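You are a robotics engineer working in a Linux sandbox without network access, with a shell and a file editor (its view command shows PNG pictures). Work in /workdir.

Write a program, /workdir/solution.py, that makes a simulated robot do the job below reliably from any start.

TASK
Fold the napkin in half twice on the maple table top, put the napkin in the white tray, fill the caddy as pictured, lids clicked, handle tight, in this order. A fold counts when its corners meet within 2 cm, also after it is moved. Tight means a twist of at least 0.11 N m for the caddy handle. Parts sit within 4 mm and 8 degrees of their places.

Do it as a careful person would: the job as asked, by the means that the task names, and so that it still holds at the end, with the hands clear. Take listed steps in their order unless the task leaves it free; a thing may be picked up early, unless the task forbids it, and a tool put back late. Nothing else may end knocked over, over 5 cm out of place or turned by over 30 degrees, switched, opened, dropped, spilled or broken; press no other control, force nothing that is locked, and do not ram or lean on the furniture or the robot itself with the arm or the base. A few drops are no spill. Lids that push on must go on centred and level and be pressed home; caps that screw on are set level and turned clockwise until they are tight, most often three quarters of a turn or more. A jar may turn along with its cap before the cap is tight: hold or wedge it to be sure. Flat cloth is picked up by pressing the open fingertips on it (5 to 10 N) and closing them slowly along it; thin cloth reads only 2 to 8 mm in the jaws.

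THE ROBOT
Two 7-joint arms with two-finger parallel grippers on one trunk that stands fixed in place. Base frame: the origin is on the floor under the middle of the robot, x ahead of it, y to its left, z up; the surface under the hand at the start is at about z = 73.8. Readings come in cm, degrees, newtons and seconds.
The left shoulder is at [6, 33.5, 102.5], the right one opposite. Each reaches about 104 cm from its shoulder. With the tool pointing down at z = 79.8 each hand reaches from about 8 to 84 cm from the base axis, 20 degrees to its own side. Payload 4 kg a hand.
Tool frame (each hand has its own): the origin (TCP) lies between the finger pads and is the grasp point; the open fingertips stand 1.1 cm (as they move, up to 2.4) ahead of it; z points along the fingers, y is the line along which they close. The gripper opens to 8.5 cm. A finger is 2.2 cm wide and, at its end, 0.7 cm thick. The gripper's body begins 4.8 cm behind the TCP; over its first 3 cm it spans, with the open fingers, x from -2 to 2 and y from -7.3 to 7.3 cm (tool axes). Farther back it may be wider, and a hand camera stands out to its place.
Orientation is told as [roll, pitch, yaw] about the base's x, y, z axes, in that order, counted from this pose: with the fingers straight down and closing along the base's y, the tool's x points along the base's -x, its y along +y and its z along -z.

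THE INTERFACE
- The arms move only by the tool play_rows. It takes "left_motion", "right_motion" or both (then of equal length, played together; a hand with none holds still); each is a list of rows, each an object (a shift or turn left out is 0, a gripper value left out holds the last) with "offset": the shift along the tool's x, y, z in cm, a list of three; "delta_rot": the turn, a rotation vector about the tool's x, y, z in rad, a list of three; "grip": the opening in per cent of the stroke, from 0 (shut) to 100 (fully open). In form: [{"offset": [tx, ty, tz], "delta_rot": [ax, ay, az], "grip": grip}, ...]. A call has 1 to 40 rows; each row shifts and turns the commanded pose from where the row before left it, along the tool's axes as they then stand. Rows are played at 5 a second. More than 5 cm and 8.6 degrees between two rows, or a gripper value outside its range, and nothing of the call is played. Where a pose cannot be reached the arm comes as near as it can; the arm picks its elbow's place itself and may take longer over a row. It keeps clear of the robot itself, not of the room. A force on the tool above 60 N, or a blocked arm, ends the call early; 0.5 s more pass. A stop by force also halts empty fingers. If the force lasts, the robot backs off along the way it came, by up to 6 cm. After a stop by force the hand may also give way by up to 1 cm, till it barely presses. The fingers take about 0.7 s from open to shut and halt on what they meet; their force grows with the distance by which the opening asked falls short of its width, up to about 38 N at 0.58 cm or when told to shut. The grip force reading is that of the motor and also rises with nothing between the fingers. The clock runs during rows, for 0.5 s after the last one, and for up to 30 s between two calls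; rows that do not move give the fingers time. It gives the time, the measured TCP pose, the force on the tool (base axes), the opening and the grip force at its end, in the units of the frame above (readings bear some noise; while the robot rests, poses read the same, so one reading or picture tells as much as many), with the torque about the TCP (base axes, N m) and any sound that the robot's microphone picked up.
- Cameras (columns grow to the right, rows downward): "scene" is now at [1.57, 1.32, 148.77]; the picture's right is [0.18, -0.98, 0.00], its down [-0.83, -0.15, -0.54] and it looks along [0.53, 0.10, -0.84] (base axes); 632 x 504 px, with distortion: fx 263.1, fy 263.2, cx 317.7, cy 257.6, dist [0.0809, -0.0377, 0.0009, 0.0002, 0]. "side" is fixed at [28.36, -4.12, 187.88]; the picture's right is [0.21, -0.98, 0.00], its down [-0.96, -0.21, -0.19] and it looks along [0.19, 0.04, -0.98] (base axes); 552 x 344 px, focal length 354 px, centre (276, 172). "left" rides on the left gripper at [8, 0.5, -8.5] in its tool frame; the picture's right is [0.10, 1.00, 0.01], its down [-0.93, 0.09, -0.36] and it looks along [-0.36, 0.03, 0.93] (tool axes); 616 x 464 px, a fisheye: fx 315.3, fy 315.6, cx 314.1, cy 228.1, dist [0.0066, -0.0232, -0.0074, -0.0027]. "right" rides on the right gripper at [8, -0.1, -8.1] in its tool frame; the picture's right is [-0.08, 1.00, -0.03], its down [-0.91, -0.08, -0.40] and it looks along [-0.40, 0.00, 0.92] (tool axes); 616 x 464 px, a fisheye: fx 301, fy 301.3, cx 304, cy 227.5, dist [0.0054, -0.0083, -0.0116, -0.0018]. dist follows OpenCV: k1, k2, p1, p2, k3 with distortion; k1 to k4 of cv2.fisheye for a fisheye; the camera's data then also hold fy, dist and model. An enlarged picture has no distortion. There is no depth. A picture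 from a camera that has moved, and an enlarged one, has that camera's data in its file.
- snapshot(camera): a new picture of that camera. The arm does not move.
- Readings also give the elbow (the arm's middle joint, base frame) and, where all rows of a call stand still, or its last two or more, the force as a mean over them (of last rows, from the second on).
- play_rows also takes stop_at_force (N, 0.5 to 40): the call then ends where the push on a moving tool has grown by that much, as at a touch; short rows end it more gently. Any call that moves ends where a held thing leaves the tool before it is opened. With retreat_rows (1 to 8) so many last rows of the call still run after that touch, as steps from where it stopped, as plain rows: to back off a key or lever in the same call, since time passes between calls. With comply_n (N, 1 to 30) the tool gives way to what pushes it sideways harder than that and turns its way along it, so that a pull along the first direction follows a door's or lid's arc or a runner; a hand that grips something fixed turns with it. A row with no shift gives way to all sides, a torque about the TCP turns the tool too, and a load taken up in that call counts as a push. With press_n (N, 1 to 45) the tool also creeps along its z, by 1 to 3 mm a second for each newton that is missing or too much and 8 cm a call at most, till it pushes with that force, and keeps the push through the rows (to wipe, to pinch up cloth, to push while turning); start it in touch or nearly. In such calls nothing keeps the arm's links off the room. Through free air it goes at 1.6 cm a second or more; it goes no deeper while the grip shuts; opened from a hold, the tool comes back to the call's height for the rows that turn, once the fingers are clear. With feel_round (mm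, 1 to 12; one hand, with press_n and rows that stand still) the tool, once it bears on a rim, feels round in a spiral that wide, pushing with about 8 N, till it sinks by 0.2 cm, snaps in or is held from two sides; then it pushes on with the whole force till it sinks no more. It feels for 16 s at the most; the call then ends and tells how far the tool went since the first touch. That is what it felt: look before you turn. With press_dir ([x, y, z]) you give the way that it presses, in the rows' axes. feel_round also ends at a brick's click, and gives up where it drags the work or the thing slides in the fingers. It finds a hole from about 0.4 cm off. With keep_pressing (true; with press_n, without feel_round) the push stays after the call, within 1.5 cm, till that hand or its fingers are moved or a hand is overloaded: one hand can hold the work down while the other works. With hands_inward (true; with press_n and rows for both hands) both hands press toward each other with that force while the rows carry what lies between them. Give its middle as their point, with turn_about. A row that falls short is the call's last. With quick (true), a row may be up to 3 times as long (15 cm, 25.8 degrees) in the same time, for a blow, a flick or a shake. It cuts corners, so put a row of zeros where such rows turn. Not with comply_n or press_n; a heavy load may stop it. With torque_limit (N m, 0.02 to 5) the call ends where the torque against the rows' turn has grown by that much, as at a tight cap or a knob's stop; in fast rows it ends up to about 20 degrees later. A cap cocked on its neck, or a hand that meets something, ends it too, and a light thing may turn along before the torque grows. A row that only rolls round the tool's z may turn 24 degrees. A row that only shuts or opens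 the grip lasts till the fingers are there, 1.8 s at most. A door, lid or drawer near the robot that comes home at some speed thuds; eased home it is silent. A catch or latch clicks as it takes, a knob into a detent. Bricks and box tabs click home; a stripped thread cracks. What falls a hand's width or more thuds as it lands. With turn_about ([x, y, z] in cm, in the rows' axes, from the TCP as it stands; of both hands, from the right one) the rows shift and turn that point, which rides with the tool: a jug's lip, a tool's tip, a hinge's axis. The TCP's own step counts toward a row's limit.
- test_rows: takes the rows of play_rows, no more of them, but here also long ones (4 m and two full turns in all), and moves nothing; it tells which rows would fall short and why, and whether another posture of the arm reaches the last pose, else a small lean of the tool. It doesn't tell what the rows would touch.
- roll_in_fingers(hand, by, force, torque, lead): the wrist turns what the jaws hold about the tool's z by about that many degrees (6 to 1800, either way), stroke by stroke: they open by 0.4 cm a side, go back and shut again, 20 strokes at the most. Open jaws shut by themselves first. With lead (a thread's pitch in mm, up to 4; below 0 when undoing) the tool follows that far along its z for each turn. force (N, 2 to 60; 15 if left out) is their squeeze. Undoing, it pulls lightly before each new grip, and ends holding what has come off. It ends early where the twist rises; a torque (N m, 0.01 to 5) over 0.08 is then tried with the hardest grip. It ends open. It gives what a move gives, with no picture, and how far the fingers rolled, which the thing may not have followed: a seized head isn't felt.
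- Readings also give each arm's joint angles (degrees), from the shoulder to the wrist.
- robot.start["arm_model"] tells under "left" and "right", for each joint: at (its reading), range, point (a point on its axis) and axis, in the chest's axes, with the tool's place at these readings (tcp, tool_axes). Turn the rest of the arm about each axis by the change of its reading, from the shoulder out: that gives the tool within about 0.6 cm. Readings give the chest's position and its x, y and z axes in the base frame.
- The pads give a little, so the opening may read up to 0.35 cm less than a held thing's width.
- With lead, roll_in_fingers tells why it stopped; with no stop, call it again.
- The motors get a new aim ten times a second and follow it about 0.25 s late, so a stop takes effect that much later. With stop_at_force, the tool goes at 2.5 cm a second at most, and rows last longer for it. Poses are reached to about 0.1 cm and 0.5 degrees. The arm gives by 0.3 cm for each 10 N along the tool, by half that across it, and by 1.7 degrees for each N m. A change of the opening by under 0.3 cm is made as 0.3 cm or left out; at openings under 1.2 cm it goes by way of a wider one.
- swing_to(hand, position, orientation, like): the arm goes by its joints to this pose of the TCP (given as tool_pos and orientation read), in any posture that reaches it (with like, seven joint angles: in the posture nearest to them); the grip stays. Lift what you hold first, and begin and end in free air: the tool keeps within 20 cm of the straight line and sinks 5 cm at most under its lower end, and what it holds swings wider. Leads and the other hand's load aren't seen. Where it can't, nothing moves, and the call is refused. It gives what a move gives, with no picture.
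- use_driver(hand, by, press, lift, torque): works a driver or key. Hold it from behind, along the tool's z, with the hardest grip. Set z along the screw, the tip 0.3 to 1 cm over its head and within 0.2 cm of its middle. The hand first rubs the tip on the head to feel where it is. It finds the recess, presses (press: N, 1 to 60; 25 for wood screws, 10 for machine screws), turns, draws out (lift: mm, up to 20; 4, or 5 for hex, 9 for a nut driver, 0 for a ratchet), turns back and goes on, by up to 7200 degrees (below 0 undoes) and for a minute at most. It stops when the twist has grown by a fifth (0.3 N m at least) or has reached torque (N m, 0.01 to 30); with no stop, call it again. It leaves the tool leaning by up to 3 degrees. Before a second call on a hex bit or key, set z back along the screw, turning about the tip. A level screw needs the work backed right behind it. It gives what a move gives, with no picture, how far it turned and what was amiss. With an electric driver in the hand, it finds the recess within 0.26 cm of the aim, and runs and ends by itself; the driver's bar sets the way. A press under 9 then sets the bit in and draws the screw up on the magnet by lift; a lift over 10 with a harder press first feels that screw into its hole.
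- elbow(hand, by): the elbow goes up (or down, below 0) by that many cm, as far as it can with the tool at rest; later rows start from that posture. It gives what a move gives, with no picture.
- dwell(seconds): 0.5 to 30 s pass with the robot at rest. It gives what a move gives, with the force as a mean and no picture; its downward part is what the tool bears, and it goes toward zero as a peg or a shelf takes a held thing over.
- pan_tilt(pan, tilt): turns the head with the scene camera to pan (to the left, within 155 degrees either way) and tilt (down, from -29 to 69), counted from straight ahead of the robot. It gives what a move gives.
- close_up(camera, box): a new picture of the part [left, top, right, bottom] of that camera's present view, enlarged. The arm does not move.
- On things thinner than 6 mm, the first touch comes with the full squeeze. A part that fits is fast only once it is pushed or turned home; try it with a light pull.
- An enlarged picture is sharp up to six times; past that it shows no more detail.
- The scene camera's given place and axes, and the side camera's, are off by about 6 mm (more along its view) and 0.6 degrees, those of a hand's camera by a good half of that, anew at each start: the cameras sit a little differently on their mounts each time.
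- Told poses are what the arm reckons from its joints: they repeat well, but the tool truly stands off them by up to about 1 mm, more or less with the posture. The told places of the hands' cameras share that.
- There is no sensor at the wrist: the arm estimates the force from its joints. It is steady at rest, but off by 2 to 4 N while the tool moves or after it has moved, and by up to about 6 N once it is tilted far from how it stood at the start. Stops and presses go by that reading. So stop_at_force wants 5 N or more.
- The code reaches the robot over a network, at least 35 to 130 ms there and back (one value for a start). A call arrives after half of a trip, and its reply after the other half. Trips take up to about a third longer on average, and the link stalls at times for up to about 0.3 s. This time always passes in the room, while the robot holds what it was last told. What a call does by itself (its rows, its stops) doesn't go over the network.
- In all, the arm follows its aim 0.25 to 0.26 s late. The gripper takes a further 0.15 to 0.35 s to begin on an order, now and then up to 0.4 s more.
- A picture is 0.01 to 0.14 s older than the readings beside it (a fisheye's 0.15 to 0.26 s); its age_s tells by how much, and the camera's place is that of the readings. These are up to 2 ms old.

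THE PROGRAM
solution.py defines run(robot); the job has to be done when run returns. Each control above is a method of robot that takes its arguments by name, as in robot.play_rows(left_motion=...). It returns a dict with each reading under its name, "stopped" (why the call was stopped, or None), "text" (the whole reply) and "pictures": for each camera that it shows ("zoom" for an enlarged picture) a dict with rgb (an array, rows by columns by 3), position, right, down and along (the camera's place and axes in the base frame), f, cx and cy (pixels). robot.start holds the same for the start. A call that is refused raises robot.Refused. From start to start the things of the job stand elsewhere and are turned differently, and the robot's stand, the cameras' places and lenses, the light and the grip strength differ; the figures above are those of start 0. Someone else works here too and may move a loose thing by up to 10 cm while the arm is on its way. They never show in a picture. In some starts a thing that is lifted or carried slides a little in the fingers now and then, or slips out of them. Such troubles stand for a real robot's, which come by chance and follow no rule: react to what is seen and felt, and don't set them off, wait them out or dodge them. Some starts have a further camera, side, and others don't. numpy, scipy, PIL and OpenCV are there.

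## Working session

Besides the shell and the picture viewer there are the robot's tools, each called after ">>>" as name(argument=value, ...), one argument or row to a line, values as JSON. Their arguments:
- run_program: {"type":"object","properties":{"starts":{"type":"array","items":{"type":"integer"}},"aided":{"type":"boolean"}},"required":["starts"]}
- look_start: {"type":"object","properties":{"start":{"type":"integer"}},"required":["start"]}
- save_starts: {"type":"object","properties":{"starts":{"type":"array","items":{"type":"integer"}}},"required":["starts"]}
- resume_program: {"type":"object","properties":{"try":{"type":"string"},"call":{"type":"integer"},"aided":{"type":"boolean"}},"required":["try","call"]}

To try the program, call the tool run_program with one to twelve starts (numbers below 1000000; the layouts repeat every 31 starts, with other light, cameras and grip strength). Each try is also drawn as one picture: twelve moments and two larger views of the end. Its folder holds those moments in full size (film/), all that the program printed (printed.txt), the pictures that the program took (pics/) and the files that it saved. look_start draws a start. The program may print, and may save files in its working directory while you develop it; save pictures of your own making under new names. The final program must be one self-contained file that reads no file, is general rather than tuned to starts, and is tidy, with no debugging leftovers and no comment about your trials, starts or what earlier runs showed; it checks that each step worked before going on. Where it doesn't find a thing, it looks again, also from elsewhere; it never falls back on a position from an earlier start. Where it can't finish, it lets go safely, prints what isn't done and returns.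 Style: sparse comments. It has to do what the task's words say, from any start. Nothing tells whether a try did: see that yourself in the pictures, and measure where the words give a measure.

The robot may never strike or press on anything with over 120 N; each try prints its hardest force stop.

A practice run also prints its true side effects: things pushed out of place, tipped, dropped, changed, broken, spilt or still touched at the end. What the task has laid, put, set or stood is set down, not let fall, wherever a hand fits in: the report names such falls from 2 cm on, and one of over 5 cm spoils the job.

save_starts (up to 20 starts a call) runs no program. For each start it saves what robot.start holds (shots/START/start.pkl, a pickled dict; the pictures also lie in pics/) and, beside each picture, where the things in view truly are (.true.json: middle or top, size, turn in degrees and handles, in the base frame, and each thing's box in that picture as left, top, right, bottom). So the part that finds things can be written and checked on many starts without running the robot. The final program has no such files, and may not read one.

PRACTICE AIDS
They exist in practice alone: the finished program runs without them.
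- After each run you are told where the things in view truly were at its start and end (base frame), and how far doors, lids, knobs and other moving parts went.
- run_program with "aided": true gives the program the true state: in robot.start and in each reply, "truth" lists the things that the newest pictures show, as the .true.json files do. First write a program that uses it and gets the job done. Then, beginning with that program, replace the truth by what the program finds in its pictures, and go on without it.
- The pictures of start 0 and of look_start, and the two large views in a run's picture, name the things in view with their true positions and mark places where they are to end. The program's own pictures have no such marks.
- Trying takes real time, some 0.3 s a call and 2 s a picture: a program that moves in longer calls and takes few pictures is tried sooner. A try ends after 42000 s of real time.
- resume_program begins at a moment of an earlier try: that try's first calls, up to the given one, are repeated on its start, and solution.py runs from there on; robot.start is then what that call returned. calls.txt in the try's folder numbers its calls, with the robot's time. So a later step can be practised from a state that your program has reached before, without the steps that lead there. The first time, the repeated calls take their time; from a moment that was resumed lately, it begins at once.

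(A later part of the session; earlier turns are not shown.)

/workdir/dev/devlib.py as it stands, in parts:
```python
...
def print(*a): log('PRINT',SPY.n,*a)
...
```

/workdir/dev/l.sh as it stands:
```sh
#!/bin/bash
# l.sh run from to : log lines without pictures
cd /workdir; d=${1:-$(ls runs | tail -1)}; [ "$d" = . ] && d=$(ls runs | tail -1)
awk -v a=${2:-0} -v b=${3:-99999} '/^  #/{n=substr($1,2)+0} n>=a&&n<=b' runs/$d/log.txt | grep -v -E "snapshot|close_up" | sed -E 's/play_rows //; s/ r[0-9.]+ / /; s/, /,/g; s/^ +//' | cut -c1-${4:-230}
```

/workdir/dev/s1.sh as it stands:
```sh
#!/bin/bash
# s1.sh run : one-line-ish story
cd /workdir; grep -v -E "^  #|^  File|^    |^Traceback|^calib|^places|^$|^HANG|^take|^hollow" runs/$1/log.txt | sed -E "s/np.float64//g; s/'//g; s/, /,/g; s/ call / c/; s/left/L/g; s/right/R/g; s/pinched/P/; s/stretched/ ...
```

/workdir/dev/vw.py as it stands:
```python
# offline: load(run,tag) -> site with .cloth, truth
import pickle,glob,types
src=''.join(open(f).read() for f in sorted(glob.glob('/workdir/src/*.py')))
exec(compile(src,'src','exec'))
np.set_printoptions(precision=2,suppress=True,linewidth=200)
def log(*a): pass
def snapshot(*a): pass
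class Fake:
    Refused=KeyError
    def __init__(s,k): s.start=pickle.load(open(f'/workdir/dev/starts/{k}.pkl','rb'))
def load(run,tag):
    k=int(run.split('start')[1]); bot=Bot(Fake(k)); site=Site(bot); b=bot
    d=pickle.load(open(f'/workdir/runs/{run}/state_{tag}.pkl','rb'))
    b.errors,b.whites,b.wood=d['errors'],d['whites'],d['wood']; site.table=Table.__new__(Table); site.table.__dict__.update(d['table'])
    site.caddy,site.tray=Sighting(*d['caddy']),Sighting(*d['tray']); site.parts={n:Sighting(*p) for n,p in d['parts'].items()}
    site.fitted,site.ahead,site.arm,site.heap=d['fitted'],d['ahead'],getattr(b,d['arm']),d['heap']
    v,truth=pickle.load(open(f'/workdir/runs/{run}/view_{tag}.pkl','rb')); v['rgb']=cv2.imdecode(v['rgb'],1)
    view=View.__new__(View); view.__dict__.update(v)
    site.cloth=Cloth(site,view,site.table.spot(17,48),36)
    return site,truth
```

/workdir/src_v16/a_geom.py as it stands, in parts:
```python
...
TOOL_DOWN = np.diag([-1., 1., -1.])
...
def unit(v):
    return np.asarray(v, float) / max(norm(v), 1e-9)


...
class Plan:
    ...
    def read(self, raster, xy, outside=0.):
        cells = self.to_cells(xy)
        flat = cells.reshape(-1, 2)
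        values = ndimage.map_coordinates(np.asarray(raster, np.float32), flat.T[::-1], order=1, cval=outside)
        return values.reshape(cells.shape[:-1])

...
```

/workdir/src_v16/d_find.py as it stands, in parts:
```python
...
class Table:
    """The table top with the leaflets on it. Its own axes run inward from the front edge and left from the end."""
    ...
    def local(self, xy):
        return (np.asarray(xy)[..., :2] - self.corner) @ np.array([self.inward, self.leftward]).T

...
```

```bash
cd /workdir && cat dev/s2.sh; for r in 22 30; do echo; grep -v -E "^  #" runs/141_start$r/log.txt | grep -v -E "^strays|^place|^CHECK" | cut -c1-150 | tr '\n' '|' | sed -E 's/ +/ /g' | cut -c1-7000; done
```

```text
#!/bin/bash
# s2.sh n [width] : compact stories of the last n runs
cd /workdir; for d in $(ls runs | tail -${1:-1}); do echo == $d; dev/s1.sh $d 140 | sed -E 's/strays[^|]*\|//g; s/CHECK[^|]*\|//; s/\|  (half|over)[^|]*//g; s/\|  down[^|]*//g; s/\|slide [LR] [0-9]\b//g; s/ -?[0-9.]+,[0-9.]+,-?[0-9.]+ -?[0-9.]+,[0-9.]+,-?[0-9.]+ -?[0-9.]+,[0-9.]+,-?[0-9.]+ -?[0-9.]+,[0-9.]+,-?[0-9.]+ near/ near/g; s/ c[0-9]+ / /g; s/str [0-9.]+ -> ([0-9.]+) pull ([-0-9.]+) [0-9]/str \1\/\2/g; s/[][()]//g; s/  +/ /g' | cut -c1-${2:-2400}; done; date

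calib [ 0.05 0.01 -0.05 0.41 0.11 -0.5 -0.02 -0.12 0.22 0.22 0.01 0.33] rms 0.13510857854355118 [12, 10, 7, 11, 7]|NAP 0 call 23 0.19|lane 44.546002216636|take -10 (5.4, 14, False) |pinched 0 [('left', [24.7, 54.9], 1.04)]|NAP 1 call 53 0.22|take 78 (4.7, 14, True) proper|PRINT 60 the right hand does not reach its place; looking again|NAP 2 call 77 0.24|take -80 (4.7, 14, True) proper|pinched 3 [('left', [14.2, 56.1], 0.39)]|NAP 3 call 85 0.37|take 62 (5.6, 14, False) |pinched 64 [('right', [6.1, 39.9], 0.23)]|stretched 23.6 -> 34.1 pull 2.7 1|NAP 4 call 98 0.3|take -120 (4.7, 14, True) proper|pinched 1 [('left', [15.7, 56.1], 0.0)]|NAP 5 call 113 0.35|take -89 (4.7, 17, True) proper|pinched 1 [('left', [16.0, 50.5], 0.31)]|stretched 21.6 -> 30.3 pull 1.8 1|carried [('right', 17.9, 34), ('left', 19.8, 7)]|PRINT 125 the arms cannot carry the napkin that way; looking again|NAP 6 call 141 0.34|NAP 7 call 143 0.29|NAP 8 call 157 0.32|take -31 (4.7, 14, True) |pinched 3 [('left', [7.4, 42.3], 0.39)]|NAP 9 call 165 0.34|NAP 10 call 167 0.32|take -82 (4.7, 14, True) proper|pinched 61 [('right', [2.7, 44.8], 0.16)]|carried [('left', 0.1, 0), ('right', 1.6, 1)]|stretched 27.1 -> 40.7 pull 1.9 1|NAP 11 call 180 0.28|take -83 (4.7, 14, True) proper|pinched 0 [('left', [13.9, 48.6], 0.23)]|stretched 21.3 -> 30.5 pull 1.7 1|NAP 12 call 199 0.83|NAP 13 call 201 0.82|NAP 14 call 215 0.85|pinched 84 [('left', [5.9, 58.9], 0.21), ('right', [8.5, 29.5], 0.16)]|carried [('left', 0.7, 0), ('right', 2.0, 1)]|stretched 29.1 -> 29.5 pull 2.8 1|NAP 15 call 230 0.82|lengths [25.9 23.87] span 29.2 side [ 13.01 -19.31]|NAP 16 call 244 0.85|take -91 (4.7, 14, True) proper|pinched 3 [('left', [6.1, 28.9], 0.52)]|NAP 17 call 252 0.45|NAP 18 call 254 0.38|NAP 19 call 256 0.26|take -42 (4.7, 14, True)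 proper|pinched 79 [('right', [10.0, 46.9], 0.13)]|carried [('left', 0.1, 0), ('right', 2.2, 1)]|slipped ['right']|NAP 20 call 271 0.3|take -26 (4.7, 14, True) proper|pinched 102 [('right', [3.2, 52.1], 0.36)]|carried [('left', 0.1, 0), ('right', 1.8, 1)]|stretched 21.9 -> 29.5 pull 2.9 1|NAP 21 call 286 0.32|take 98 (5.4, 14, False) |pinched 63 [('right', [10.6, 27.3], 0.47)]|carried [('left', 0.1, 0), ('right', 1.7, 1)]|stretched 31.8 -> 38.6 pull 2.7 1|NAP 22 call 303 0.21|take 0 (4.7, 14, True) proper|pinched 76 [('right', [17.8, 39.3], 0.21)]|carried [('left', 0.1, 0), ('right', 1.9, 1)]|stretched 20.4 -> 29.6 pull 1.9 1|NAP 23 call 322 0.48|NAP 24 call 336 0.5|take -52 (4.7, 14, True) proper|pinched 39 [('left', [4.5, 38.1], 0.16)]|NAP 25 call 344 0.33|NAP 26 call 346 0.29|take 65 (5.4, 14, False) |pinched 63 [('right', [6.8, 42.7], 0.31)]|stretched 25.6 -> 41.1 pull 2.2 1|NAP 27 call 360 0.25|take -23 (4.7, 14, True) proper|pinched 73 [('right', [13.7, 40.9], 0.21)]|carried [('left', 0.1, 0), ('right', 1.9, 1)]|stretched 19.5 -> 33.5 pull 0.8 1|slipped ['left']|carried [('right', 3.6, 9)]|NAP 28 call 383 0.41|carried [('right', 9.0, 21)]|PRINT 384 the arms cannot carry the napkin that way; looking again|NAP 29 call 398 0.45|take 11 (5.4, 14, False) |pinched 3 [('left', [25.1, 45.1], 0.21)]|NAP 30 call 406 0.32|take -75 (4.7, 14, True) proper|pinched 66 [('right', [4.3, 49.8], 0.21)]|carried [('left', 0.1, 0), ('right', 1.8, 1)]|stretched 21.8 -> 32.7 pull 2.8 1|NAP 31 call 419 0.37|take -118 (4.7, 14, True) proper|pinched 1 [('left', [15.3, 54.7], 0.0)]|NAP 32 call 434 0.31|take 29 (5.6, 17, False) |pinched 3 [('left', [14.8, 47.8], 0.23)]|stretched 19.5 -> 28.1 pull 2.6 1|NAP 33 call 448 0.24|take 34 (5.6, 14, False) |pinched 2 [('left', [20.3, 59.1], 0.36)]|stretched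 25.6 -> 35.7 pull 3.6 1|NAP 34 call 466 0.43|take 54 (4.7, 14, True) |pinched 64 [('right', [9.5, 38.9], 0.23)]|carried [('left', 0.1, 0), ('right', 1.6, 1)]|stretched 21.5 -> 30.3 pull 4.8 1|NAP 35 call 486 0.62|NAP 36 call 500 0.66|NAPKIN FAILED the napkin does not lie folded in the tray|

calib [ 0.76 0.16 -0.05 -0.25 -0.07 0.74 -0. -0.22 0.06 0.06 -0.23 0.1 ] rms 0.1787357383832773 [12, 10, 6, 12, 7]|NAP 0 call 23 0.24|lane 44.744957208670904|take -61 (4.7, 14, True) proper|pinched 8 [('left', [30.8, 36.0], 0.77)]|NAP 1 call 75 0.32|NAP 2 call 77 0.3|NAP 3 call 79 0.24|take -80 (4.7, 14, True) proper|pinched 56 [('right', [9.3, 50.6], 0.2)]|carried [('left', 0.1, 0), ('right', 1.6, 1)]|stretched 26.9 -> 41.1 pull 1.5 1|NAP 4 call 92 0.27|take -97 (4.7, 14, True) proper|pinched 0 [('left', [12.6, 47.9], 0.68)]|stretched 20.9 -> 31.1 pull 2.2 1|NAP 5 call 110 0.83|NAP 6 call 112 0.82|NAP 7 call 126 0.88|pinched 67 [('left', [6.0, 58.7], 0.56), ('right', [7.7, 28.7], 0.2)]|stretched 30.1 -> 31.5 pull 3.3 6|NAP 8 call 144 0.81|lengths [26.98] span 31.5 side [ 13.39 -18.79]|NAP 9 call 149 0.77| half -1.8,28.0,-1.0 -1.2,60.1,-4.0 20.8,62.8,3.4 23.4,30.3,3.0 g 0.2 0.2 call 150| down -0.5,28.3,-3.2 -1.3,60.2,-4.7 -2.3,62.0,-0.6 -1.4,29.3,-1.2 g 0.2 0.2 call 152| opened -0.3,28.3,-3.2 -0.8,59.8,-5.7 -1.7,61.6,-5.1 -1.3,29.8,-5.4 g 4.0 3.96 call 156|slide left 11|NAP 10 call 165 0.51 -2.0,28.8,-1.7 0.7,59.9,0.0 1.7,61.7,0.0 -2.5,31.0,-3.7 near [3. 2.1 2.1 3. ] spread 33.1|packet [[0.9, 62.0], [-5.1, 29.4]] [ 33.12 17.31 562.39 0.88]|take -116 (4.5, 7, False) |pinched 34 [('left', [6.0, 54.9], 0.2)]|NAP 11 call 173 0.44|NAP 12 call 175 0.34|take -87 (4.7, 14, True) proper|pinched 52 [('right', [8.3, 48.1], 0.2)]|carried [('left', 0.1, 0), ('right', 1.6, 1)]|stretched 24.0 -> 37.8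 pull 4.9 1|NAP 13 call 189 0.32|take -119 (4.7, 14, True) proper|pinched 0 [('left', [11.9, 50.9], 0.48)]|stretched 24.0 -> 31.6 pull 3.2 1|NAP 14 call 207 0.82|NAP 15 call 209 0.82|NAP 16 call 223 0.88|pinched 61 [('left', [5.8, 59.8], 0.36), ('right', [6.3, 29.5], 0.36)]|stretched 30.7 -> 31.6 pull 1.7 4|NAP 17 call 238 0.82|lengths [26.87] span 31.6 side [ 13.28 -18.79]|NAP 18 call 243 0.76| half -1.2,29.0,-3.3 22.0,30.3,2.7 20.9,62.7,3.3 -0.9,61.1,-4.7 g 0.2 0.2 call 244| down -1.5,29.0,-4.7 -1.9,29.2,-0.9 -1.9,61.8,-0.9 -1.4,61.3,-4.9 g 0.2 0.2 call 246| opened -0.2,29.1,-6.4 -0.4,29.6,-6.3 -1.1,61.5,-6.0 0.1,61.2,-6.4 g 4.0 4.0 call 250|slide left 11|NAP 19 call 259 0.47 -1.5,30.7,-5.0 -2.1,31.3,-4.6 0.5,61.2,0.0 -0.2,61.0,0.0 near [1. 1. 0.7 0.7] spread 31.0|packet [[-0.2, 61.6], [-4.7, 30.0]] [ 31.88 16.33 515.02 0.83]|slide left 2|NAP 20 call 267 0.5 -2.6,30.9,-3.3 -2.7,31.5,-2.7 2.9,61.2,0.0 2.2,61.2,0.0 near [0.9 0.9 0.7 0.7] spread 31.0|packet [[2.3, 61.9], [-4.6, 30.6]] [ 31.98 16.57 528.07 0.84]|slide left 3|NAP 21 call 275 0.5 -2.4,30.7,-1.3 -2.4,31.3,-0.6 2.9,61.3,0.0 2.2,61.2,0.0 near [0.9 0.9 0.7 0.7] spread 31.1|packet [[2.2, 61.9], [-3.3, 30.3]] [ 31.99 16.6 529.92 0.84]| beneath -2.7,31.0,0.8 -2.5,31.5,0.6 2.9,61.3,0.0 2.2,61.2,0.0 g 6.0 6.0 call 281| taken -1.7,32.6,0.3: -2.6,30.6,1.4 -2.4,31.1,1.2 3.0,61.5,0.0 2.3,61.3,0.0 g 6.0 0.2 call 283|pull|NAP 22 call 290 0.48 -1.6,30.4,2.1 -1.5,30.8,2.0 3.3,61.1,0.0 2.6,60.9,0.0 near [0.5 0.5 0.7 0.7] spread 31.2|arc 31 [[-43.0, 2.0], [-11.0, 31.0]]|carried [('left', 4.5, 4), ('right', 6.3, 8)]|PRINT 294 the arms cannot carry the napkin that way; looking again|NAP 23 call 300 0.26 2.8,60.7,0.7 3.0,61.1,0.2 3.2,61.1,0.2 2.5,61.0,0.0 near [0.6 0.2 0.2 0.5] spread 0.8|packet [[2.5, 61.5], [0.1, 45.0]] [ 16.64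 16.85 279.72 0.89]|take -127 (4.5, 7, False) |pinched 23 [('left', [7.7, 54.5], 0.48)]|NAP 24 call 308 0.15|NAP 25 call 322 0.2|take -36 (4.7, 14, True) proper|pinched 8 [('left', [35.8, 49.7], 0.77)]|NAP 26 call 330 0.28 30.5,51.9,8.4 29.6,52.6,7.7 8.8,40.9,0.0 9.4,44.7,0.0 near [1.4 1.4 3.9 3.9] spread 25.7|NAP 27 call 332 0.25 31.2,51.6,12.9 30.3,52.4,12.3 12.5,41.8,0.0 13.4,45.7,0.0 near [1.3 1.3 3.9 3.9] spread 24.8|take 45 (5.6, 14, False) |pinched 47 [('right', [6.5, 47.0], 0.44)]|stretched 24.0 -> 36.6 pull 4.0 1|NAP 28 call 346 0.25|take -60 (4.7, 14, True) proper|pinched 58 [('right', [14.9, 35.8], 0.0)]|NAP 29 call 361 0.3|take 23 (4.7, 17, True) proper|pinched 64 [('right', [15.2, 36.6], 0.53)]|carried [('left', 0.1, 0), ('right', 2.2, 1)]|stretched 22.4 -> 30.8 pull 1.9 1|NAP 30 call 372 0.49|NAP 31 call 386 0.55|take -22 (5.6, 14, False) |pinched 0 [('left', [9.6, 45.4], 0.2)]|NAP 32 call 394 0.36|NAP 33 call 396 0.29|take 51 (5.4, 14, False) |pinched 47 [('right', [7.2, 46.2], 0.2)]|carried [('left', 0.0, 0), ('right', 1.5, 1)]|stretched 24.6 -> 39.5 pull 4.9 1|NAP 34 call 410 0.26|take 27 (5.6, 14, False) |pinched 6 [('left', [14.7, 47.3], 0.41)]|stretched 18.8 -> 28.8 pull 3.6 1|NAP 35 call 430 0.78|NAP 36 call 432 0.78|NAP 37 call 446 0.8|pinched 63 [('left', [8.6, 61.1], 0.2), ('right', [5.6, 31.1], 0.48)]|stretched 30.1 -> 31.2 pull 0.7 4|NAP 38 call 461 0.8|NAP 39 call 475 0.88|pinched 67 [('left', [9.4, 58.1], 0.2), ('right', [9.3, 28.1], 0.15)]|carried [('left', 0.7, 0), ('right', 1.6, 1)]|stretched 29.9 -> 30.5 pull 1.4 2|NAP 40 call 490 0.73|lengths [22.53] span 30.2 side [ 17.23 -15.06]|NAP 41 call 504 0.77|NAPKIN FAILED the napkin does not lie folded in the tray|
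```

```bash
cd /workdir && dev/l.sh 141_start30 283 300 420; cat dev/t9.py; cat dev/r9.sh
```

```text
taken -1.7,32.6,0.3: -2.6,30.6,1.4 -2.4,31.1,1.2 3.0,61.5,0.0 2.3,61.3,0.0 g 6.0 0.2 call 283
#284  t622.1 R [42.85,16.68,75.74] [-60.2,0.0,-151.8] F[-2.9,1.4,-0.2] g0.2 j[14,72,-26,78,-50,50,44] 
#285  t622.9 R [43.65,17.32,75.8] [-60.3,0.0,-151.7] F[-1.5,1.8,1.0] g0.2 j[15,73,-25,76,-49,51,43] 
#286  t627.0 L [53.78,25.59,84.58] [-0.1,0.4,-146.4] F[-0.4,-0.8,-0.6] g4.67 j[4,37,-8,95,7,48,-48] 
#287  t628.8 L [53.58,25.54,81.74] [-0.1,-0.1,-146.4] F[0.4,0.4,-0.5] g4.67 j[4,39,-8,97,7,45,-48] 
#288  t630.1 L [53.68,25.49,76.15] [-0.2,-0.2,-146.9] F[-0.2,0.5,0.1] g4.67 j[5,45,-6,98,8,37,-48] 
#289 {'press_n': 10} t633.3 L [52.77,27.18,76.09] [0.2,0.2,-147.1] F[1.7,-4.1,9.8] g0.71 j[3,44,-6,101,8,35,-47] 
pull
NAP 22 call 290 0.48 -1.6,30.4,2.1 -1.5,30.8,2.0 3.3,61.1,0.0 2.6,60.9,0.0 near [0.5 0.5 0.7 0.7] spread 31.2
arc 31 [[-43.0,2.0],[-11.0,31.0]]
#291  t640.6 L [39.17,47.24,80.41] [45.3,-1.9,-146.7] F[-2.0,-1.7,1.2] g0.48 j[-84,54,-41,116,-16,37,33] R [29.16,36.96,82.09] [12.4,23.0,-143.9] F[2.2,2.0,-1.0] g0.2 j[90,68,28,40,-1,67,-47] 
carried [('left',4.5,4),('right',6.3,8)]
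#292  t641.8 L [39.17,47.23,80.4] [44.8,-1.4,-146.7] F[0.9,0.5,0.3] g1.77 j[-84,54,-41,116,-16,36,33] R [29.07,36.89,82.19] [12.4,23.0,-143.9] F[-0.2,1.5,0.6] g1.51 j[90,68,28,40,-1,67,-47] 
#293  t643.6 L [37.7,49.75,83.24] [45.1,-1.4,-146.6] F[1.8,0.6,-0.1] g4.56 j[-88,51,-41,114,-16,44,33] R [27.32,36.71,85.79] [12.2,23.0,-143.9] F[-0.1,1.4,-1.7] g4.49 j[91,65,28,40,0,70,-47] 
#294  t644.7 L [37.7,49.68,89.27] [45.1,-1.4,-146.6] F[0.3,2.3,0.4] g4.56 j[-90,43,-44,112,-18,52,30] R [27.28,36.68,91.8] [12.2,23.0,-143.9] F[-1.0,0.7,-1.0] g4.49 j[90,63,27,34,0,78,-45] 
PRINT 294 the arms cannot carry the napkin that way; looking again
#295  t649.3 L [10.42,67.83,107.15] [-0.1,0.0,-97.2] F[1.0,-0.9,-1.7] g4.56 j[-101,7,-21,95,3,79,-3] R [38.24,-46.72,107.11] [0.2,-0.2,156.8] F[-1.1,1.0,-0.8] g4.49 j[91,-16,100,97,16,81,-17] 
#296  t650.0 R [38.21,-46.67,107.1] [0.2,-0.2,156.8] F[-0.8,0.5,-0.6] g4.49 j[91,-16,99,97,16,81,-17] 
#297 swing_to  t656.5 R [38.21,-46.66,107.62] [0.1,0.0,157.2] F[0.3,0.7,-1.2] g4.49 j[-35,6,-14,95,2,79,-2] 
NAP 23 call 300 0.26 2.8,60.7,0.7 3.0,61.1,0.2 3.2,61.1,0.2 2.5,61.0,0.0 near [0.6 0.2 0.2 0.5] spread 0.8
packet [[2.5,61.5],[0.1,45.0]] [ 16.64  16.85 279.72   0.89]
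take -127 (4.5,7,False) 
# second fold from a resumed moment
TAGS={21:('122_start21',11),27:('122_start27',16),28:('122_start28',14),20:('122_start20',20)}
@guarded
def run(bot):
    params(lean=Turner.LEAN,short=Turner.SHORT,arch=ARCH[:],tow=0,cap=260)
    site,F=resumed(bot,*TAGS[SPY.k]); F.look()
    Turner.LEAN,Turner.SHORT=P['lean'],P['short']; ARCH[:]=P['arch']
    rel=Turner.release
    def release(self,arms):
        keep(bot.look(self.arm.name)); rel(self,arms)
    Turner.release=release
    fo=Draper.follow
    def follow(self,tracks):
        n=len(tracks[bot.left]); cuts=[0,n//2,int(n*.7),int(n*.85),n-1]
        for a,b in zip(cuts,cuts[1:]):
            fo(self,{arm:t[a:b+1] for arm,t in tracks.items()}); corners(site,'way')
    Draper.follow=follow
    for _ in range(5):
        try: F.fold_again(site.cloth.packet(site.table.yaw))
        except Trouble as t: log('TROUBLE',t)
        F.look()
        if F.folds==2: break
    keep(bot.zoom('scene',at(site.cloth.spots.mean(0),site.table.z),11))
    if P['tow']:
        F.fold_away(); keep(bot.zoom('scene',at(site.tray.xy,site.table.z),15))
#!/bin/bash
# r9.sh from_run : fold-2 offsets and mosaics
cd /workdir; python3 dev/f2.py $1; for d in $(ls runs | awk -F_ -v n=$1 '$1+0>=n'); do grep -h "PARAMS\|^arc\|TROUBLE\|Error\|PRINT\|tray moved" runs/$d/log.txt | cut -c1-120 | tr '\n' '|'; echo; done
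python3 - $1 ${2:-4} <<'P'
import sys,glob,cv2,numpy as np
c=int(sys.argv[2]); w=1500//c
ims=[cv2.resize(cv2.imread(f),(w,int(w*.8)),interpolation=cv2.INTER_AREA) for f in sorted(glob.glob('runs/*/pics/k*.png')) if int(f[5:8])>=int(sys.argv[1])]
while len(ims)%c: ims.append(ims[0]*0)
cv2.imwrite('pics/m.png',np.vstack([np.hstack(ims[i:i+c]) for i in range(0,len(ims),c)]))
P
```

```bash
cd /workdir && cat dev/f4.py; sed -n 120,160p dev/devlib.py; cat src/h_cloth.py
```

```text
# fold 2: each corner (along,across) relative to the true target corners before the take
exec(open('dev/vw.py').read()); import re,os,sys
C=lambda l:np.array([[float(v) for v in m] for m in re.findall(r'(-?[\d.]+),(-?[\d.]+),(-?[\d.]+)',l)])
print('run   hand| seen corner,target err(acr) | before mv | taken tip mv | pulled mv lo | over tip mv lo yaw | after mv lo')
for d in sorted(glob.glob('runs/*_start*')):
    if int(d[5:8])<int(sys.argv[1]) or not os.path.exists(d+'/log.txt'): continue
    L=open(d+'/log.txt').read().split('\n')
    for i,l in enumerate(L):
        if not l.startswith('  over') or not any(x.startswith('pull') for x in L[:i]): continue
        back=lambda s:next(x for x in L[i::-1] if x.startswith(s))
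        tk=back('  taken'); tip0,*c0=C(tk); c0=np.array(c0)
        nap=back('NAP '); mid=C(nap); over=C(l); post=C(next(x for x in L[i:] if x.startswith('NAP ')))
        pk=back('packet'); pre=C(L[L.index(pk)-1]); hem=np.array(eval(pk[7:pk.index(']]')+2]))
        if len(post)<4: continue
        tb=Table.__new__(Table); tb.__dict__.update(pickle.load(open(f'{d}/state_{nap.split()[1]}.pkl','rb'))['table'])
        h='L' if float(tk.split(' g ')[1].split()[0])<1 else 'R'
        m=re.search(h+r' (\[.*?\]) (\[.*?\])',next(x for x in L[i::-1] if 'play_rows' in x)); R=Rotation.from_euler('xyz',eval(m[2]),degrees=True).as_matrix()@TOOL_DOWN
        tip=tb.local(np.array(eval(m[1]))+2.35*R[:,2])
        mv=np.linalg.norm(c0-tip0,axis=1)<8; base=pre[~mv].mean(0)[:2]; cs,ts=hem[::1 if h=='L' else -1]
        u=unit(ts-cs); v=np.array([u[1],-u[0]]); v*=np.sign(v[0])
        a=lambda p:'%4.1f'%((np.atleast_2d(p).mean(0)[:2]-base)@v); b=lambda p:'%4.1f'%((np.atleast_2d(p).mean(0)[:2]-base)@u)
        print(d[5:].replace('_start','/').ljust(7),h,'|',a(ts),'|',a(pre[mv]),'z%4.1f'%pre[mv,2].mean(),'|',a(tip0),a(c0[mv]),'|',a(mid[mv]),a(mid[~mv]),'|',a(tip),a(over[mv]),a(over[~mv]),'|',a(post[mv]),a(post[~mv]),'   along: seen',b(ts),'pulled lo',b(mid[~mv]),'over',b(tip),b(over[mv]),b(over[~mv]),'after',b(post[mv]),b(post[~mv]))
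    log(' ',tag,'len %.1f lag %.1f %.1f across %.1f %.1f s %.1f %.1f mid %.1f'%(c[0,1]-c[1,1],c[3,1]-c[0,1],c[1,1]-c[2,1],c[3,0]-c[0,0],c[2,0]-c[1,0],c[0,0],c[1,0],c[:,1].mean()-site.table.local(b.right.tip)[1]),b.left.gap,b.right.gap)
def ridge(site):
    if SPY.truth: keep(site.bot.zoom('scene',(site.bot.left.tip+site.bot.right.tip)/2,14))
def corners(site,tag=''):
    if not SPY.truth: return
    site.bot.look('scene'); tb=site.table
    log(' ',tag,' '.join('%.1f,%.1f,%.1f'%(*tb.local(p),p[2]-tb.z) for p in np.array(SPY.truth['napkin']['own_corners'])),'g',site.bot.left.gap,site.bot.right.gap,'call',SPY.n)
def verdict(site):
    if not SPY.truth: return
    site.park(); site.bot.look('scene'); T=SPY.truth; c=T['sprinkle caddy']; z=T['maple table top']['top'][2]; c0=[t for t in SPY.start['truth'] if t['name']=='sprinkle caddy'][0]
    f=lambda n,xy:'%.2f/%.1f'%(norm(np.array(T[n]['centre'][:2])-xy),T[n]['centre'][2]-z) if n in T else '?'
    yaw=site.caddy.yaw+wrap(c['yaw']-site.caddy.yaw,90); w=lambda k:np.array(c['centre'][:2])+spun(WELLS[k],yaw)
    log('END caddy %.1f %d'%(norm(np.subtract(c['centre'],c0['centre'])),wrap(c['yaw']-c0['yaw'])),'H',f('caddy handle',c['centre'][:2]),'S',*[f(k+' sprinkle shaker',w(k)) for k in WELLS],'L',*[f(k+' shaker lid',w(k)) for k in WELLS])
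def corner_zoom(site):
    return
    if not SPY.truth: return
    c=np.array(SPY.truth['napkin']['own_corners']); v=site.bot.zoom('scene',c.mean(0),5); keep(v)
    d=dict(v.__dict__); d['rgb']=cv2.imencode('.png',d['rgb'])[1]; pickle.dump((d,c),open(f'corner_{SHOTS[0]-1}.pkl','wb'))
def in_hand(site,arm):
    if not SPY.truth: return
    c=np.array(SPY.truth['napkin']['own_corners']); y,l=yaw_and_lean(arm.axes)
    if norm(c.mean(0)-arm.tip)<5: log('  inhand',' '.join('%.1f,%.1f,%.1f'%tuple(p) for p in (c-arm.tip)@arm.axes),'spread %.1f'%np.linalg.norm(c[:,None]-c,axis=2).max(),'yaw %d lean %d h %.1f g %.2f'%(y,norm(l),arm.tip[2]-site.table.z,arm.gap))


NAPKIN, CHECK, HEM = 32., 1.165, 0.855

Corner = collections.namedtuple('Corner', 'xy yaw score plain')
Packet = collections.namedtuple('Packet', 'hem yaw length depth area flatness')
Border = collections.namedtuple('Border', 'xy yaw plainness')


def standard(values):
    values = values - values.mean(-1, keepdims=True)
    return values / (np.linalg.norm(values, axis=-1, keepdims=True) + 1e-9)


def checkedness(blue, window):
    """How well the samples in a window show stripes along both of its axes, from 0 to about 1."""
    waves = [np.abs(standard(blue) @ np.exp(1j * np.pi * part(window) / CHECK)) for part in (np.real, np.imag)]
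    return 2 * np.min(waves, 0) / np.sqrt(len(window))


class Cloth(Photo):
    """The checked napkin as a picture shows it."""

    def __init__(self, site, view, middle, half):
        self.table = table = site.table
        self.eye = view.eye
        self.view = view  # DEV
        super().__init__(view, middle, half, site.level(0.2), 0.15)
        self.blue = -self.tint.real - self.tint.imag
        open_top = table.in_view(view, self.xy, table.z, 5) & ~self.covered(view, table.z, site.posts(['napkin', 'tray']))
        open_top &= self.rgb.max(2) > 25
        checks = open_top & (self.blue > 0.2) & (hue_gap(self.tint, 'blue') < 35)
        checks = self.reshaped(self.reshaped(checks, cv2.MORPH_OPEN, 0.15), cv2.MORPH_CLOSE, 1.1)
        near = ndimage.distance_transform_edt(~self.largest(checks)) * self.cell
        bare = ~self.covered(view, table.z, site.posts(['napkin'])) & ~site.in_tray(self.xy, 0.)
        bare &= (table.local(self.xy)[..., 0] > -0.3) | (self.rgb.max(2) > 0.75 * np.median(self.rgb.max(2)[near < 1]))
        pale = table.woodiness(self.tint) < 0.5
        self.mask = self.largest(self.reshaped(open_top & pale & (near <= 1.9 * bare), cv2.MORPH_OPEN, 0.3))
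        self.spots = self.xy[self.mask]
        self.area = len(self.spots) * self.cell ** 2

    def reshaped(self, mask, operation, radius):
        return cv2.morphologyEx(mask.astype(np.uint8), operation, self.disc(radius)) > 0

    @staticmethod
    def largest(mask):
        labels, count = ndimage.label(mask)
        return labels == 1 + np.argmax(np.bincount(labels.ravel(), minlength=2)[1:])

    def covered(self, view, z, posts):
        """The cells that these posts hide."""
        mask = np.zeros((self.n, self.n), np.uint8)
        for *xy, radius, top in posts:
            ends = self.to_cells([xy, view.eye[:2] + (xy - view.eye[:2]) * (view.eye[2] - z) / (view.eye[2] - z - top)])
            cv2.line(mask, *np.round(ends).astype(int).tolist(), 1, int(2 * radius / self.cell) + 2)
        return mask > 0

    def pick(self, raster, places):
        cells = (places - complex(*self.origin)) / self.cell + (0.5 + 0.5j)
        return raster[cells.imag.astype(int).clip(0, self.n - 1), cells.real.astype(int).clip(0, self.n - 1)]

    def likely_corners(self):
        """Places that look like the napkin's own corners. Their edges run along yaw and yaw + 90 degrees."""
        steps = HEM + (np.arange(-2, 9) + 0.5) * CHECK / 3
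        patch = np.add.outer(steps, 1j * steps).ravel()
        patch = patch[np.abs(patch) < 4.3]
        around = np.r_[steps - 0.5j, 1j * steps - 0.5]
        first, second = ((-1) ** ((part(patch) - HEM) // CHECK) for part in (np.real, np.imag))
        patterns = standard(np.array([first + second, first - second]))
        share = self.mean(self.mask, 2.5)
        rim = self.reshaped(self.mask, cv2.MORPH_DILATE, 0.7) & (share > 0.14) & (share < 0.33)
        places, yaws = self.xy[rim] @ [1, 1j], np.arange(0, 360, 4)
        scores = np.zeros((self.n, self.n))
        kinds = np.zeros((self.n, self.n), int)
        trials = []
        for spin in np.exp(1j * np.radians(yaws)):
            inner, outer = (np.add.outer(places, offsets * spin) for offsets in (patch, around))
            shape = self.pick(self.mask, inner).mean(1) ** 2 * (1 - self.pick(self.mask, outer).mean(1))
            trials += list(np.abs(patterns @ standard(self.pick(self.blue, inner)).T) * shape)
        scores[rim], kinds[rim] = np.max(trials, 0), np.argmax(trials, 0)
        return [Corner(xy, yaws[kinds[cell] // 2], score, kinds[cell] % 2 == 0)
                for xy, cell, score in self.peaks(scores, 0.55, 6, 3.) if self.table.local(xy)[0] > -2.5]

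    @property
    def corners(self):
        """The corners that lie flat and free."""
        return [corner for corner in self.likely_corners if corner.score > 0.7]

    def near_corners(self):
        """The two corners of a whole hem that lies stretched out nearest to the robot, or none."""
        def is_hem(a, b):
            length, course = norm(a.xy - b.xy), heading(b.xy - a.xy)
            askew = max(abs(wrap(course - a.yaw)), abs(wrap(course + 90 - b.yaw)))
            if NAPKIN - 0.9 < length < NAPKIN + 1.5 and askew < 12:
                return a.score + b.score > 1.35
            return a.plain != b.plain and 22 < length < NAPKIN + 1.5 and askew < 30 and min(a.score, b.score) > 0.7

        pairs = [pair for pair in itertools.permutations(self.likely_corners, 2) if is_hem(*pair)]
        return min(pairs, key=lambda pair: self.table.local(pair[0].xy + pair[1].xy)[0], default=())

    def footprint(self):
        """The spots that are cloth even if the heap stands up and hides the table behind it."""
        sight = self.spots - self.eye[:2]
        return self.spots[self.read(self.mask, self.spots + 2.2 * sight / (self.eye[2] - self.table.z)) > 0.5]

    def border(self):
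        """Points a centimetre apart, anticlockwise round the cloth, and how plainly each lies on a flat, straight hem."""
        line = max(cv2.findContours(self.mask.astype(np.uint8), cv2.RETR_EXTERNAL, cv2.CHAIN_APPROX_NONE)[0], key=len)
        line = ndimage.gaussian_filter1d(self.to_xy(line[::-1, 0]), 2, axis=0, mode='wrap') @ [1, 1j]
        walked = np.cumsum(np.abs(line - np.roll(line, 1)))
        line = np.interp(np.arange(1, walked[-1]), walked, line)
        chords = np.roll(line, -3) - np.roll(line, 3)
        window = np.add.outer(np.arange(-7.5, 8), 1j * np.arange(1, 9)).ravel() * CHECK / 4
        blue = self.pick(self.blue, line[:, None] + np.outer(chords / np.abs(chords), window))
        plainness = checkedness(blue, window) * np.interp(np.abs(chords), [5.5, 5.85], [0, 1])
        return Border(np.c_[line.real, line.imag], np.degrees(np.angle(chords)), plainness)

    def inner_spots(self):
        depth = ndimage.distance_transform_edt(self.mask) * self.cell
        return self.xy[depth >= min(6., 0.9 * depth.max())]

    def packet(self, facing):
        """The folded cloth as a rectangle that faces about this way. The hem is its near side, from left to right."""
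        yaw = facing + wrap(cv2.minAreaRect(self.spots.astype(np.float32))[2] - facing, 90)
        ahead, aside = (self.spots @ way(yaw + np.array([0, 90]))).T
        hem = []
        for side in (1, -1):
            near = ahead[side * aside > (side * aside).max() - 4].min()
            hem.append(spun((near, side * (side * aside[ahead < near + 4]).max()), yaw))
        depths = [np.ptp(ahead[np.abs(aside - middle) < 1]) for middle in np.percentile(aside, [15, 30, 50, 70, 85])]
        return Packet(np.array(hem), heading(hem[0] - hem[1]) - 90, norm(hem[0] - hem[1]), np.median(depths), self.area,
                      max(self.regularity(self.spots.mean(0), yaw + tweak) for tweak in range(-8, 9, 2)))

    def regularity(self, middle, yaw):
        """How evenly the checks run on round about a place."""
        window = np.add.outer(np.arange(-15, 15), 1j * np.arange(-15, 15)).ravel() * CHECK / 3
        return checkedness(self.pick(self.blue, complex(*middle) + window * complex(*way(yaw))), window)

    def posts(self):
        """The heap as upright cylinders, highest in its middle."""
        depth = (ndimage.distance_transform_edt(self.mask) * self.cell)[::8, ::8]
        keep = (depth > 0.5) & ((depth < 2) | (np.indices(depth.shape) % 2 == 0).all(0))
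        return [(*xy, min(d, 2.), min(1 + d, 4.5)) for xy, d in zip(self.xy[::8, ::8][keep], depth[keep])]
```

```bash
cd /workdir && cat > /tmp/a.py <<'E'
exec(open('dev/vw.py').read())
d='runs/141_start30'
tb=Table.__new__(Table); tb.__dict__.update(pickle.load(open(f'{d}/state_22.pkl','rb'))['table'])
ts,cs=np.array([[2.2, 61.9], [-3.3, 30.3]]); u=unit(ts-cs); v=np.array([u[1],-u[0]])
for n,p,o in (('crease',[39.17,47.24,80.41],[45.3,-1.9,-146.7]),('corner',[29.16,36.96,82.09],[12.4,23.0,-143.9])):
    R=Rotation.from_euler('xyz',o,degrees=True).as_matrix()@TOOL_DOWN; t=np.array(p)+2.35*R[:,2]
    z=tb.local(t+R[:,2])-tb.local(t)
    print(n,((tb.local(t)-ts)@u).round(1),((tb.local(t)-ts)@v).round(1),(t[2]-tb.z).round(1),'z axis',(z@u).round(2),(z@v).round(2))
E
python3 /tmp/a.py; python3 dev/f4.py 141 | cut -c1-200; cat dev/f2.py
```

```text
crease -5.8 14.8 5.2 z axis -0.71 -0.03
corner -7.7 1.7 6.4 z axis -0.2 0.39
run   hand| seen corner,target err(acr) | before mv | taken tip mv | pulled mv lo | over tip mv lo yaw | after mv lo
141/0   L | -0.1 |  0.5 z-1.0 |  0.9  0.3 |  1.0  0.7 |  1.7  0.5  1.4 |  1.3  0.3    along: seen  0.9 pulled lo -0.3 over -3.3 -2.2  0.0 after  0.2 -0.2
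141/12  R |  0.0 |  0.5 z-1.1 |  1.2  0.7 |  1.9  0.7 |  1.6  0.5  0.8 |  1.6  0.7    along: seen  0.6 pulled lo -0.4 over -3.4 -2.9 -0.9 after -5.0 -0.8
141/15  R | -0.1 |  0.3 z-0.3 |  0.4  0.3 |  1.4  1.1 |  0.7 -0.1  0.9 | -0.8  0.7    along: seen  0.3 pulled lo -0.5 over -3.5 -2.9 -0.7 after -0.7 -0.9
141/18  R | -0.2 |  0.3 z-0.2 |  0.7  0.4 |  1.5  0.8 |  1.1  0.0  0.6 | -0.5  0.4    along: seen  0.5 pulled lo -0.3 over -3.5 -2.8 -0.5 after  0.1 -0.5
141/19  L | -0.2 |  0.6 z-0.2 |  0.5  0.8 |  1.8  0.5 |  0.7  0.6  0.5 |  0.6  0.3    along: seen  0.6 pulled lo -0.1 over -3.4 -2.6 -0.1 after -0.1  0.1
141/23  L | -0.8 | -0.2 z-1.6 |  0.4 -0.8 | -0.3  0.8 |  1.1 -0.4  0.8 | -0.4  0.7    along: seen  0.7 pulled lo -0.2 over -3.2 -2.6  0.1 after  0.3  0.4
141/25  L | -0.6 |  0.2 z-1.2 |  0.5 -0.0 |  1.2  0.4 |  0.9  0.1  0.5 | -0.0  0.2    along: seen  0.5 pulled lo -0.4 over -3.5 -3.1  0.1 after -0.2  0.3
141/26  L | -0.4 |  0.2 z-0.4 |  0.4  0.5 |  1.6  0.7 |  0.5  0.1  0.8 | -0.0  0.6    along: seen  0.3 pulled lo -0.4 over -3.6 -3.1 -0.3 after -0.1  0.1
141/5   R | -0.6 | -0.2 z-0.9 |  0.3 -0.4 |  0.5  1.0 |  1.1 -0.3  0.7 |  1.3  0.8    along: seen  0.5 pulled lo -0.2 over -3.5 -2.4 -0.9 after -7.0 -0.7
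141/8   R | -0.1 |  0.4 z-0.6 |  0.8  0.4 |  1.2  0.7 |  1.4  0.9  0.6 |  1.0  0.6    along: seen  0.3 pulled lo -0.1 over -3.7 -2.4  0.2 after  0.0  0.3
# offsets of corners after fold 2 in the strip frame (along: toward the far end, across: toward the crease)
import glob,re,sys,os,numpy as np
np.set_printoptions(precision=1,suppress=True,linewidth=200,sign=' ')
C=lambda l:np.array([[float(v) for v in m] for m in re.findall(r'(-?[\d.]+),(-?[\d.]+),(-?[\d.]+)',l)][-4:])
for d in sorted(glob.glob('runs/*_start*'),key=lambda d:int(d[5:].split('_')[0])):
    n=int(d.split('/')[1].split('_')[0])
    if n<int(sys.argv[1]) or not os.path.exists(d+'/log.txt'): continue
    L=[l for l in open(d+'/log.txt').read().split('\n') if not l.startswith('  #')]
    for i,l in enumerate(L):
        if l.startswith('  over') and any(x.startswith('  beneath') for x in L[:i]) and any(x.startswith('pull') for x in L[:i]):
            j=max(k for k in range(i) if L[k].startswith('  beneath'))
            pre=C(L[j])
            posts=[]
            for x in L[i:]:
                if x.startswith('NAP '):
                    if len(C(x))<4 or np.ptp(C(x),axis=0).max()>9: break
                    posts.append(C(x))
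            if not posts or len(pre)<4: print(d,'bad'); continue
            post=posts[0]; moved=np.linalg.norm(post-pre,axis=1)>10
            u=(pre[~moved].mean(0)-pre[moved].mean(0))[:2]; u/=np.linalg.norm(u); v=np.array([u[1],-u[0]]); v*=np.sign(v[0])
            dn=C(next((x for x in L[j::-1] if x.startswith('  half')),''))
            top=dn[:,0]>10 if len(dn)==4 else np.array([1,0,0,1],bool)
            order=[np.flatnonzero((moved==m)&(top==t))[0] for m,t in((0,0),(0,1),(1,1),(1,0))] if (moved&top).sum()==1 else np.argsort(moved)
            f=lambda c:' '.join('%4.1f,%4.1f'%((p-c[order[0]])[:2]@u,(p-c[order[0]])[:2]@v) for p in c[order[1:]])
            sp=lambda c:'%.1f'%np.linalg.norm(c[:,None]-c,axis=2).max()
            pull=next(x for x in L[j:] if x.startswith('pull'))
            print(d[5:].replace('_start','/').ljust(7),pull[5:],'over',f(C(l)),'| after',f(post),'|',*map(sp,posts))
```

```bash
cd /workdir && python3 dev/f2.py 141 | cut -c1-170; for r in 0 15 18 19 23 25 26 8; do grep -h "^NAP.*spread [0-3]\.[0-9]$" runs/141_start$r/log.txt | awk -v r=$r 'NR==1{print r, $6,$7,$8,$9,$NF} {l=$6" "$7" "$8" "$9" "$NF} END{print "      end", l}'; done; cat dev/z2.py
```

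```text
141/19   over  0.3, 0.4 -2.5, 1.0 -2.4,-0.5 | after  0.3, 0.4  0.3, 1.1 -0.4,-0.1 | 1.6 1.6 1.6
141/18   over  0.4, 0.4 -2.2,-0.3 -2.0,-0.5 | after  0.5, 0.3  0.7,-1.1  1.0,-0.3 | 1.5 1.5 1.7
141/0    over -1.0, 0.1 -2.4,-0.6 -3.0,-1.2 | after -1.0, 0.1 -0.1, 0.7 -0.1, 1.4 | 2.0 2.4 1.9
141/25   over -0.1, 0.3 -3.2, 0.1 -3.4,-0.6 | after -0.2, 0.2 -0.1, 0.0 -1.2,-0.3 | 1.6 1.7 1.7
141/12   over -0.4, 0.1 -2.1,-0.3 -2.4,-0.3 | after -0.3, 0.0 -4.0, 0.6 -4.7, 1.0 | 5.4 6.3
141/26   over -0.2, 0.6 -2.9,-0.3 -2.9,-0.5 | after -0.0, 0.4 -0.1,-0.3 -0.4,-0.5 | 1.1 1.2 1.1
141/5    over -0.0, 1.0 -1.5,-0.3 -1.6,-0.4 | after  0.1, 0.9 -5.2, 1.3 -7.2, 0.7 | 7.3 7.4
141/15   over -0.5, 0.2 -2.4,-1.1 -2.4,-0.7 | after -0.5,-0.0  0.5,-1.6 -0.6,-1.4 | 1.8 1.8 3.5
141/8    over -0.1, 0.2 -2.8, 0.4 -2.7, 0.4 | after -0.1, 0.2 -0.1, 0.5 -0.6, 0.6 | 1.3 2.0 0.9
141/23   over  1.1, 1.7 -2.5, 0.0 -1.9,-0.5 | after  1.2, 1.4  0.5,-0.5  0.3,-0.4 | 2.2 2.5 2.1
0 3.0,30.2,0.0 2.9,31.2,0.1 3.7,30.4,0.1 4.4,30.5,1.3 2.1
      end 24.9,86.1,0.4 25.5,85.6,0.5 23.7,86.1,0.4 23.9,85.2,1.0 1.8
15 1.1,65.0,0.2 1.1,63.9,0.3 2.6,64.3,0.1 2.5,63.8,0.2 1.9
      end 40.9,80.6,0.5 39.5,81.9,0.6 40.3,78.5,0.5 39.9,78.6,0.6 3.4
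18 2.0,66.1,0.2 2.2,65.1,0.0 2.6,65.5,0.0 1.2,66.0,0.0 1.5
      end 37.0,82.0,0.7 36.4,81.8,0.4 36.8,81.2,0.6 36.8,82.9,0.4 1.7
19 2.3,22.4,1.0 3.6,21.8,0.2 2.9,21.8,0.1 2.5,22.0,-0.0 1.6
      end 26.2,85.8,1.4 24.7,86.2,0.9 25.8,86.5,0.5 26.0,86.7,0.4 1.7
23 4.6,39.9,0.0 3.0,40.8,0.0 2.7,40.4,1.0 2.6,40.2,0.4 2.2
      end 37.5,80.0,0.5 38.2,78.8,0.4 39.3,79.2,1.2 39.3,79.6,0.8 2.1
25 3.2,23.2,0.1 2.7,24.3,1.1 3.2,23.3,0.2 3.4,23.4,0.2 1.5
      end 12.0,84.8,0.5 12.8,85.0,1.9 12.2,85.1,0.6 11.9,84.8,0.5 1.7
26 2.5,20.4,0.3 2.2,20.6,0.7 2.8,20.3,0.1 3.2,20.4,0.2 1.1
      end 27.3,76.0,1.1 27.4,75.9,1.4 26.9,76.2,0.5 26.7,76.1,0.9 1.1
8 3.0,54.4,1.0 3.0,54.9,0.2 2.7,55.0,0.1 2.5,55.1,-0.0 1.3
      end 14.1,84.0,1.1 14.5,84.5,0.6 14.3,84.6,0.5 14.4,84.4,0.4 0.9
# z2.py r run:tag ... : views centred on the cloth
import sys
exec(open('dev/vw.py').read())
ims=[]; r=sys.argv[1]
for a in sys.argv[2:]:
    run,tag=a.split(':'); site,tr=load(run,int(tag)); v=site.cloth.view; tb=site.table
    p=at(site.cloth.spots.mean(0),tb.z); c=v.project(p); k=norm(v.project(p+at(tb.leftward,0))-c)*float(r)
    M=np.array([[190/k,0,190-c[0]*190/k],[0,190/k,165-c[1]*190/k]]); im=cv2.warpAffine(v.rgb,M,(380,330),flags=cv2.INTER_CUBIC)
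    for i,q in enumerate(tr['own_corners'] if tr else []):
        x=(M@np.r_[v.project(q),1]).astype(int); cv2.circle(im,tuple(x.tolist()),2,(255,0,0),-1)
    ims.append(im); print(a,[(tb.local(q.xy).round(1).tolist(),round(q.score,2)) for q in site.cloth.corners])
while len(ims)%4 and len(ims)>4: ims.append(ims[0]*0)
cv2.imwrite('pics/m.png',np.vstack([np.hstack(ims[i:i+4]) for i in range(0,len(ims),4)])[:,:,::-1])
```

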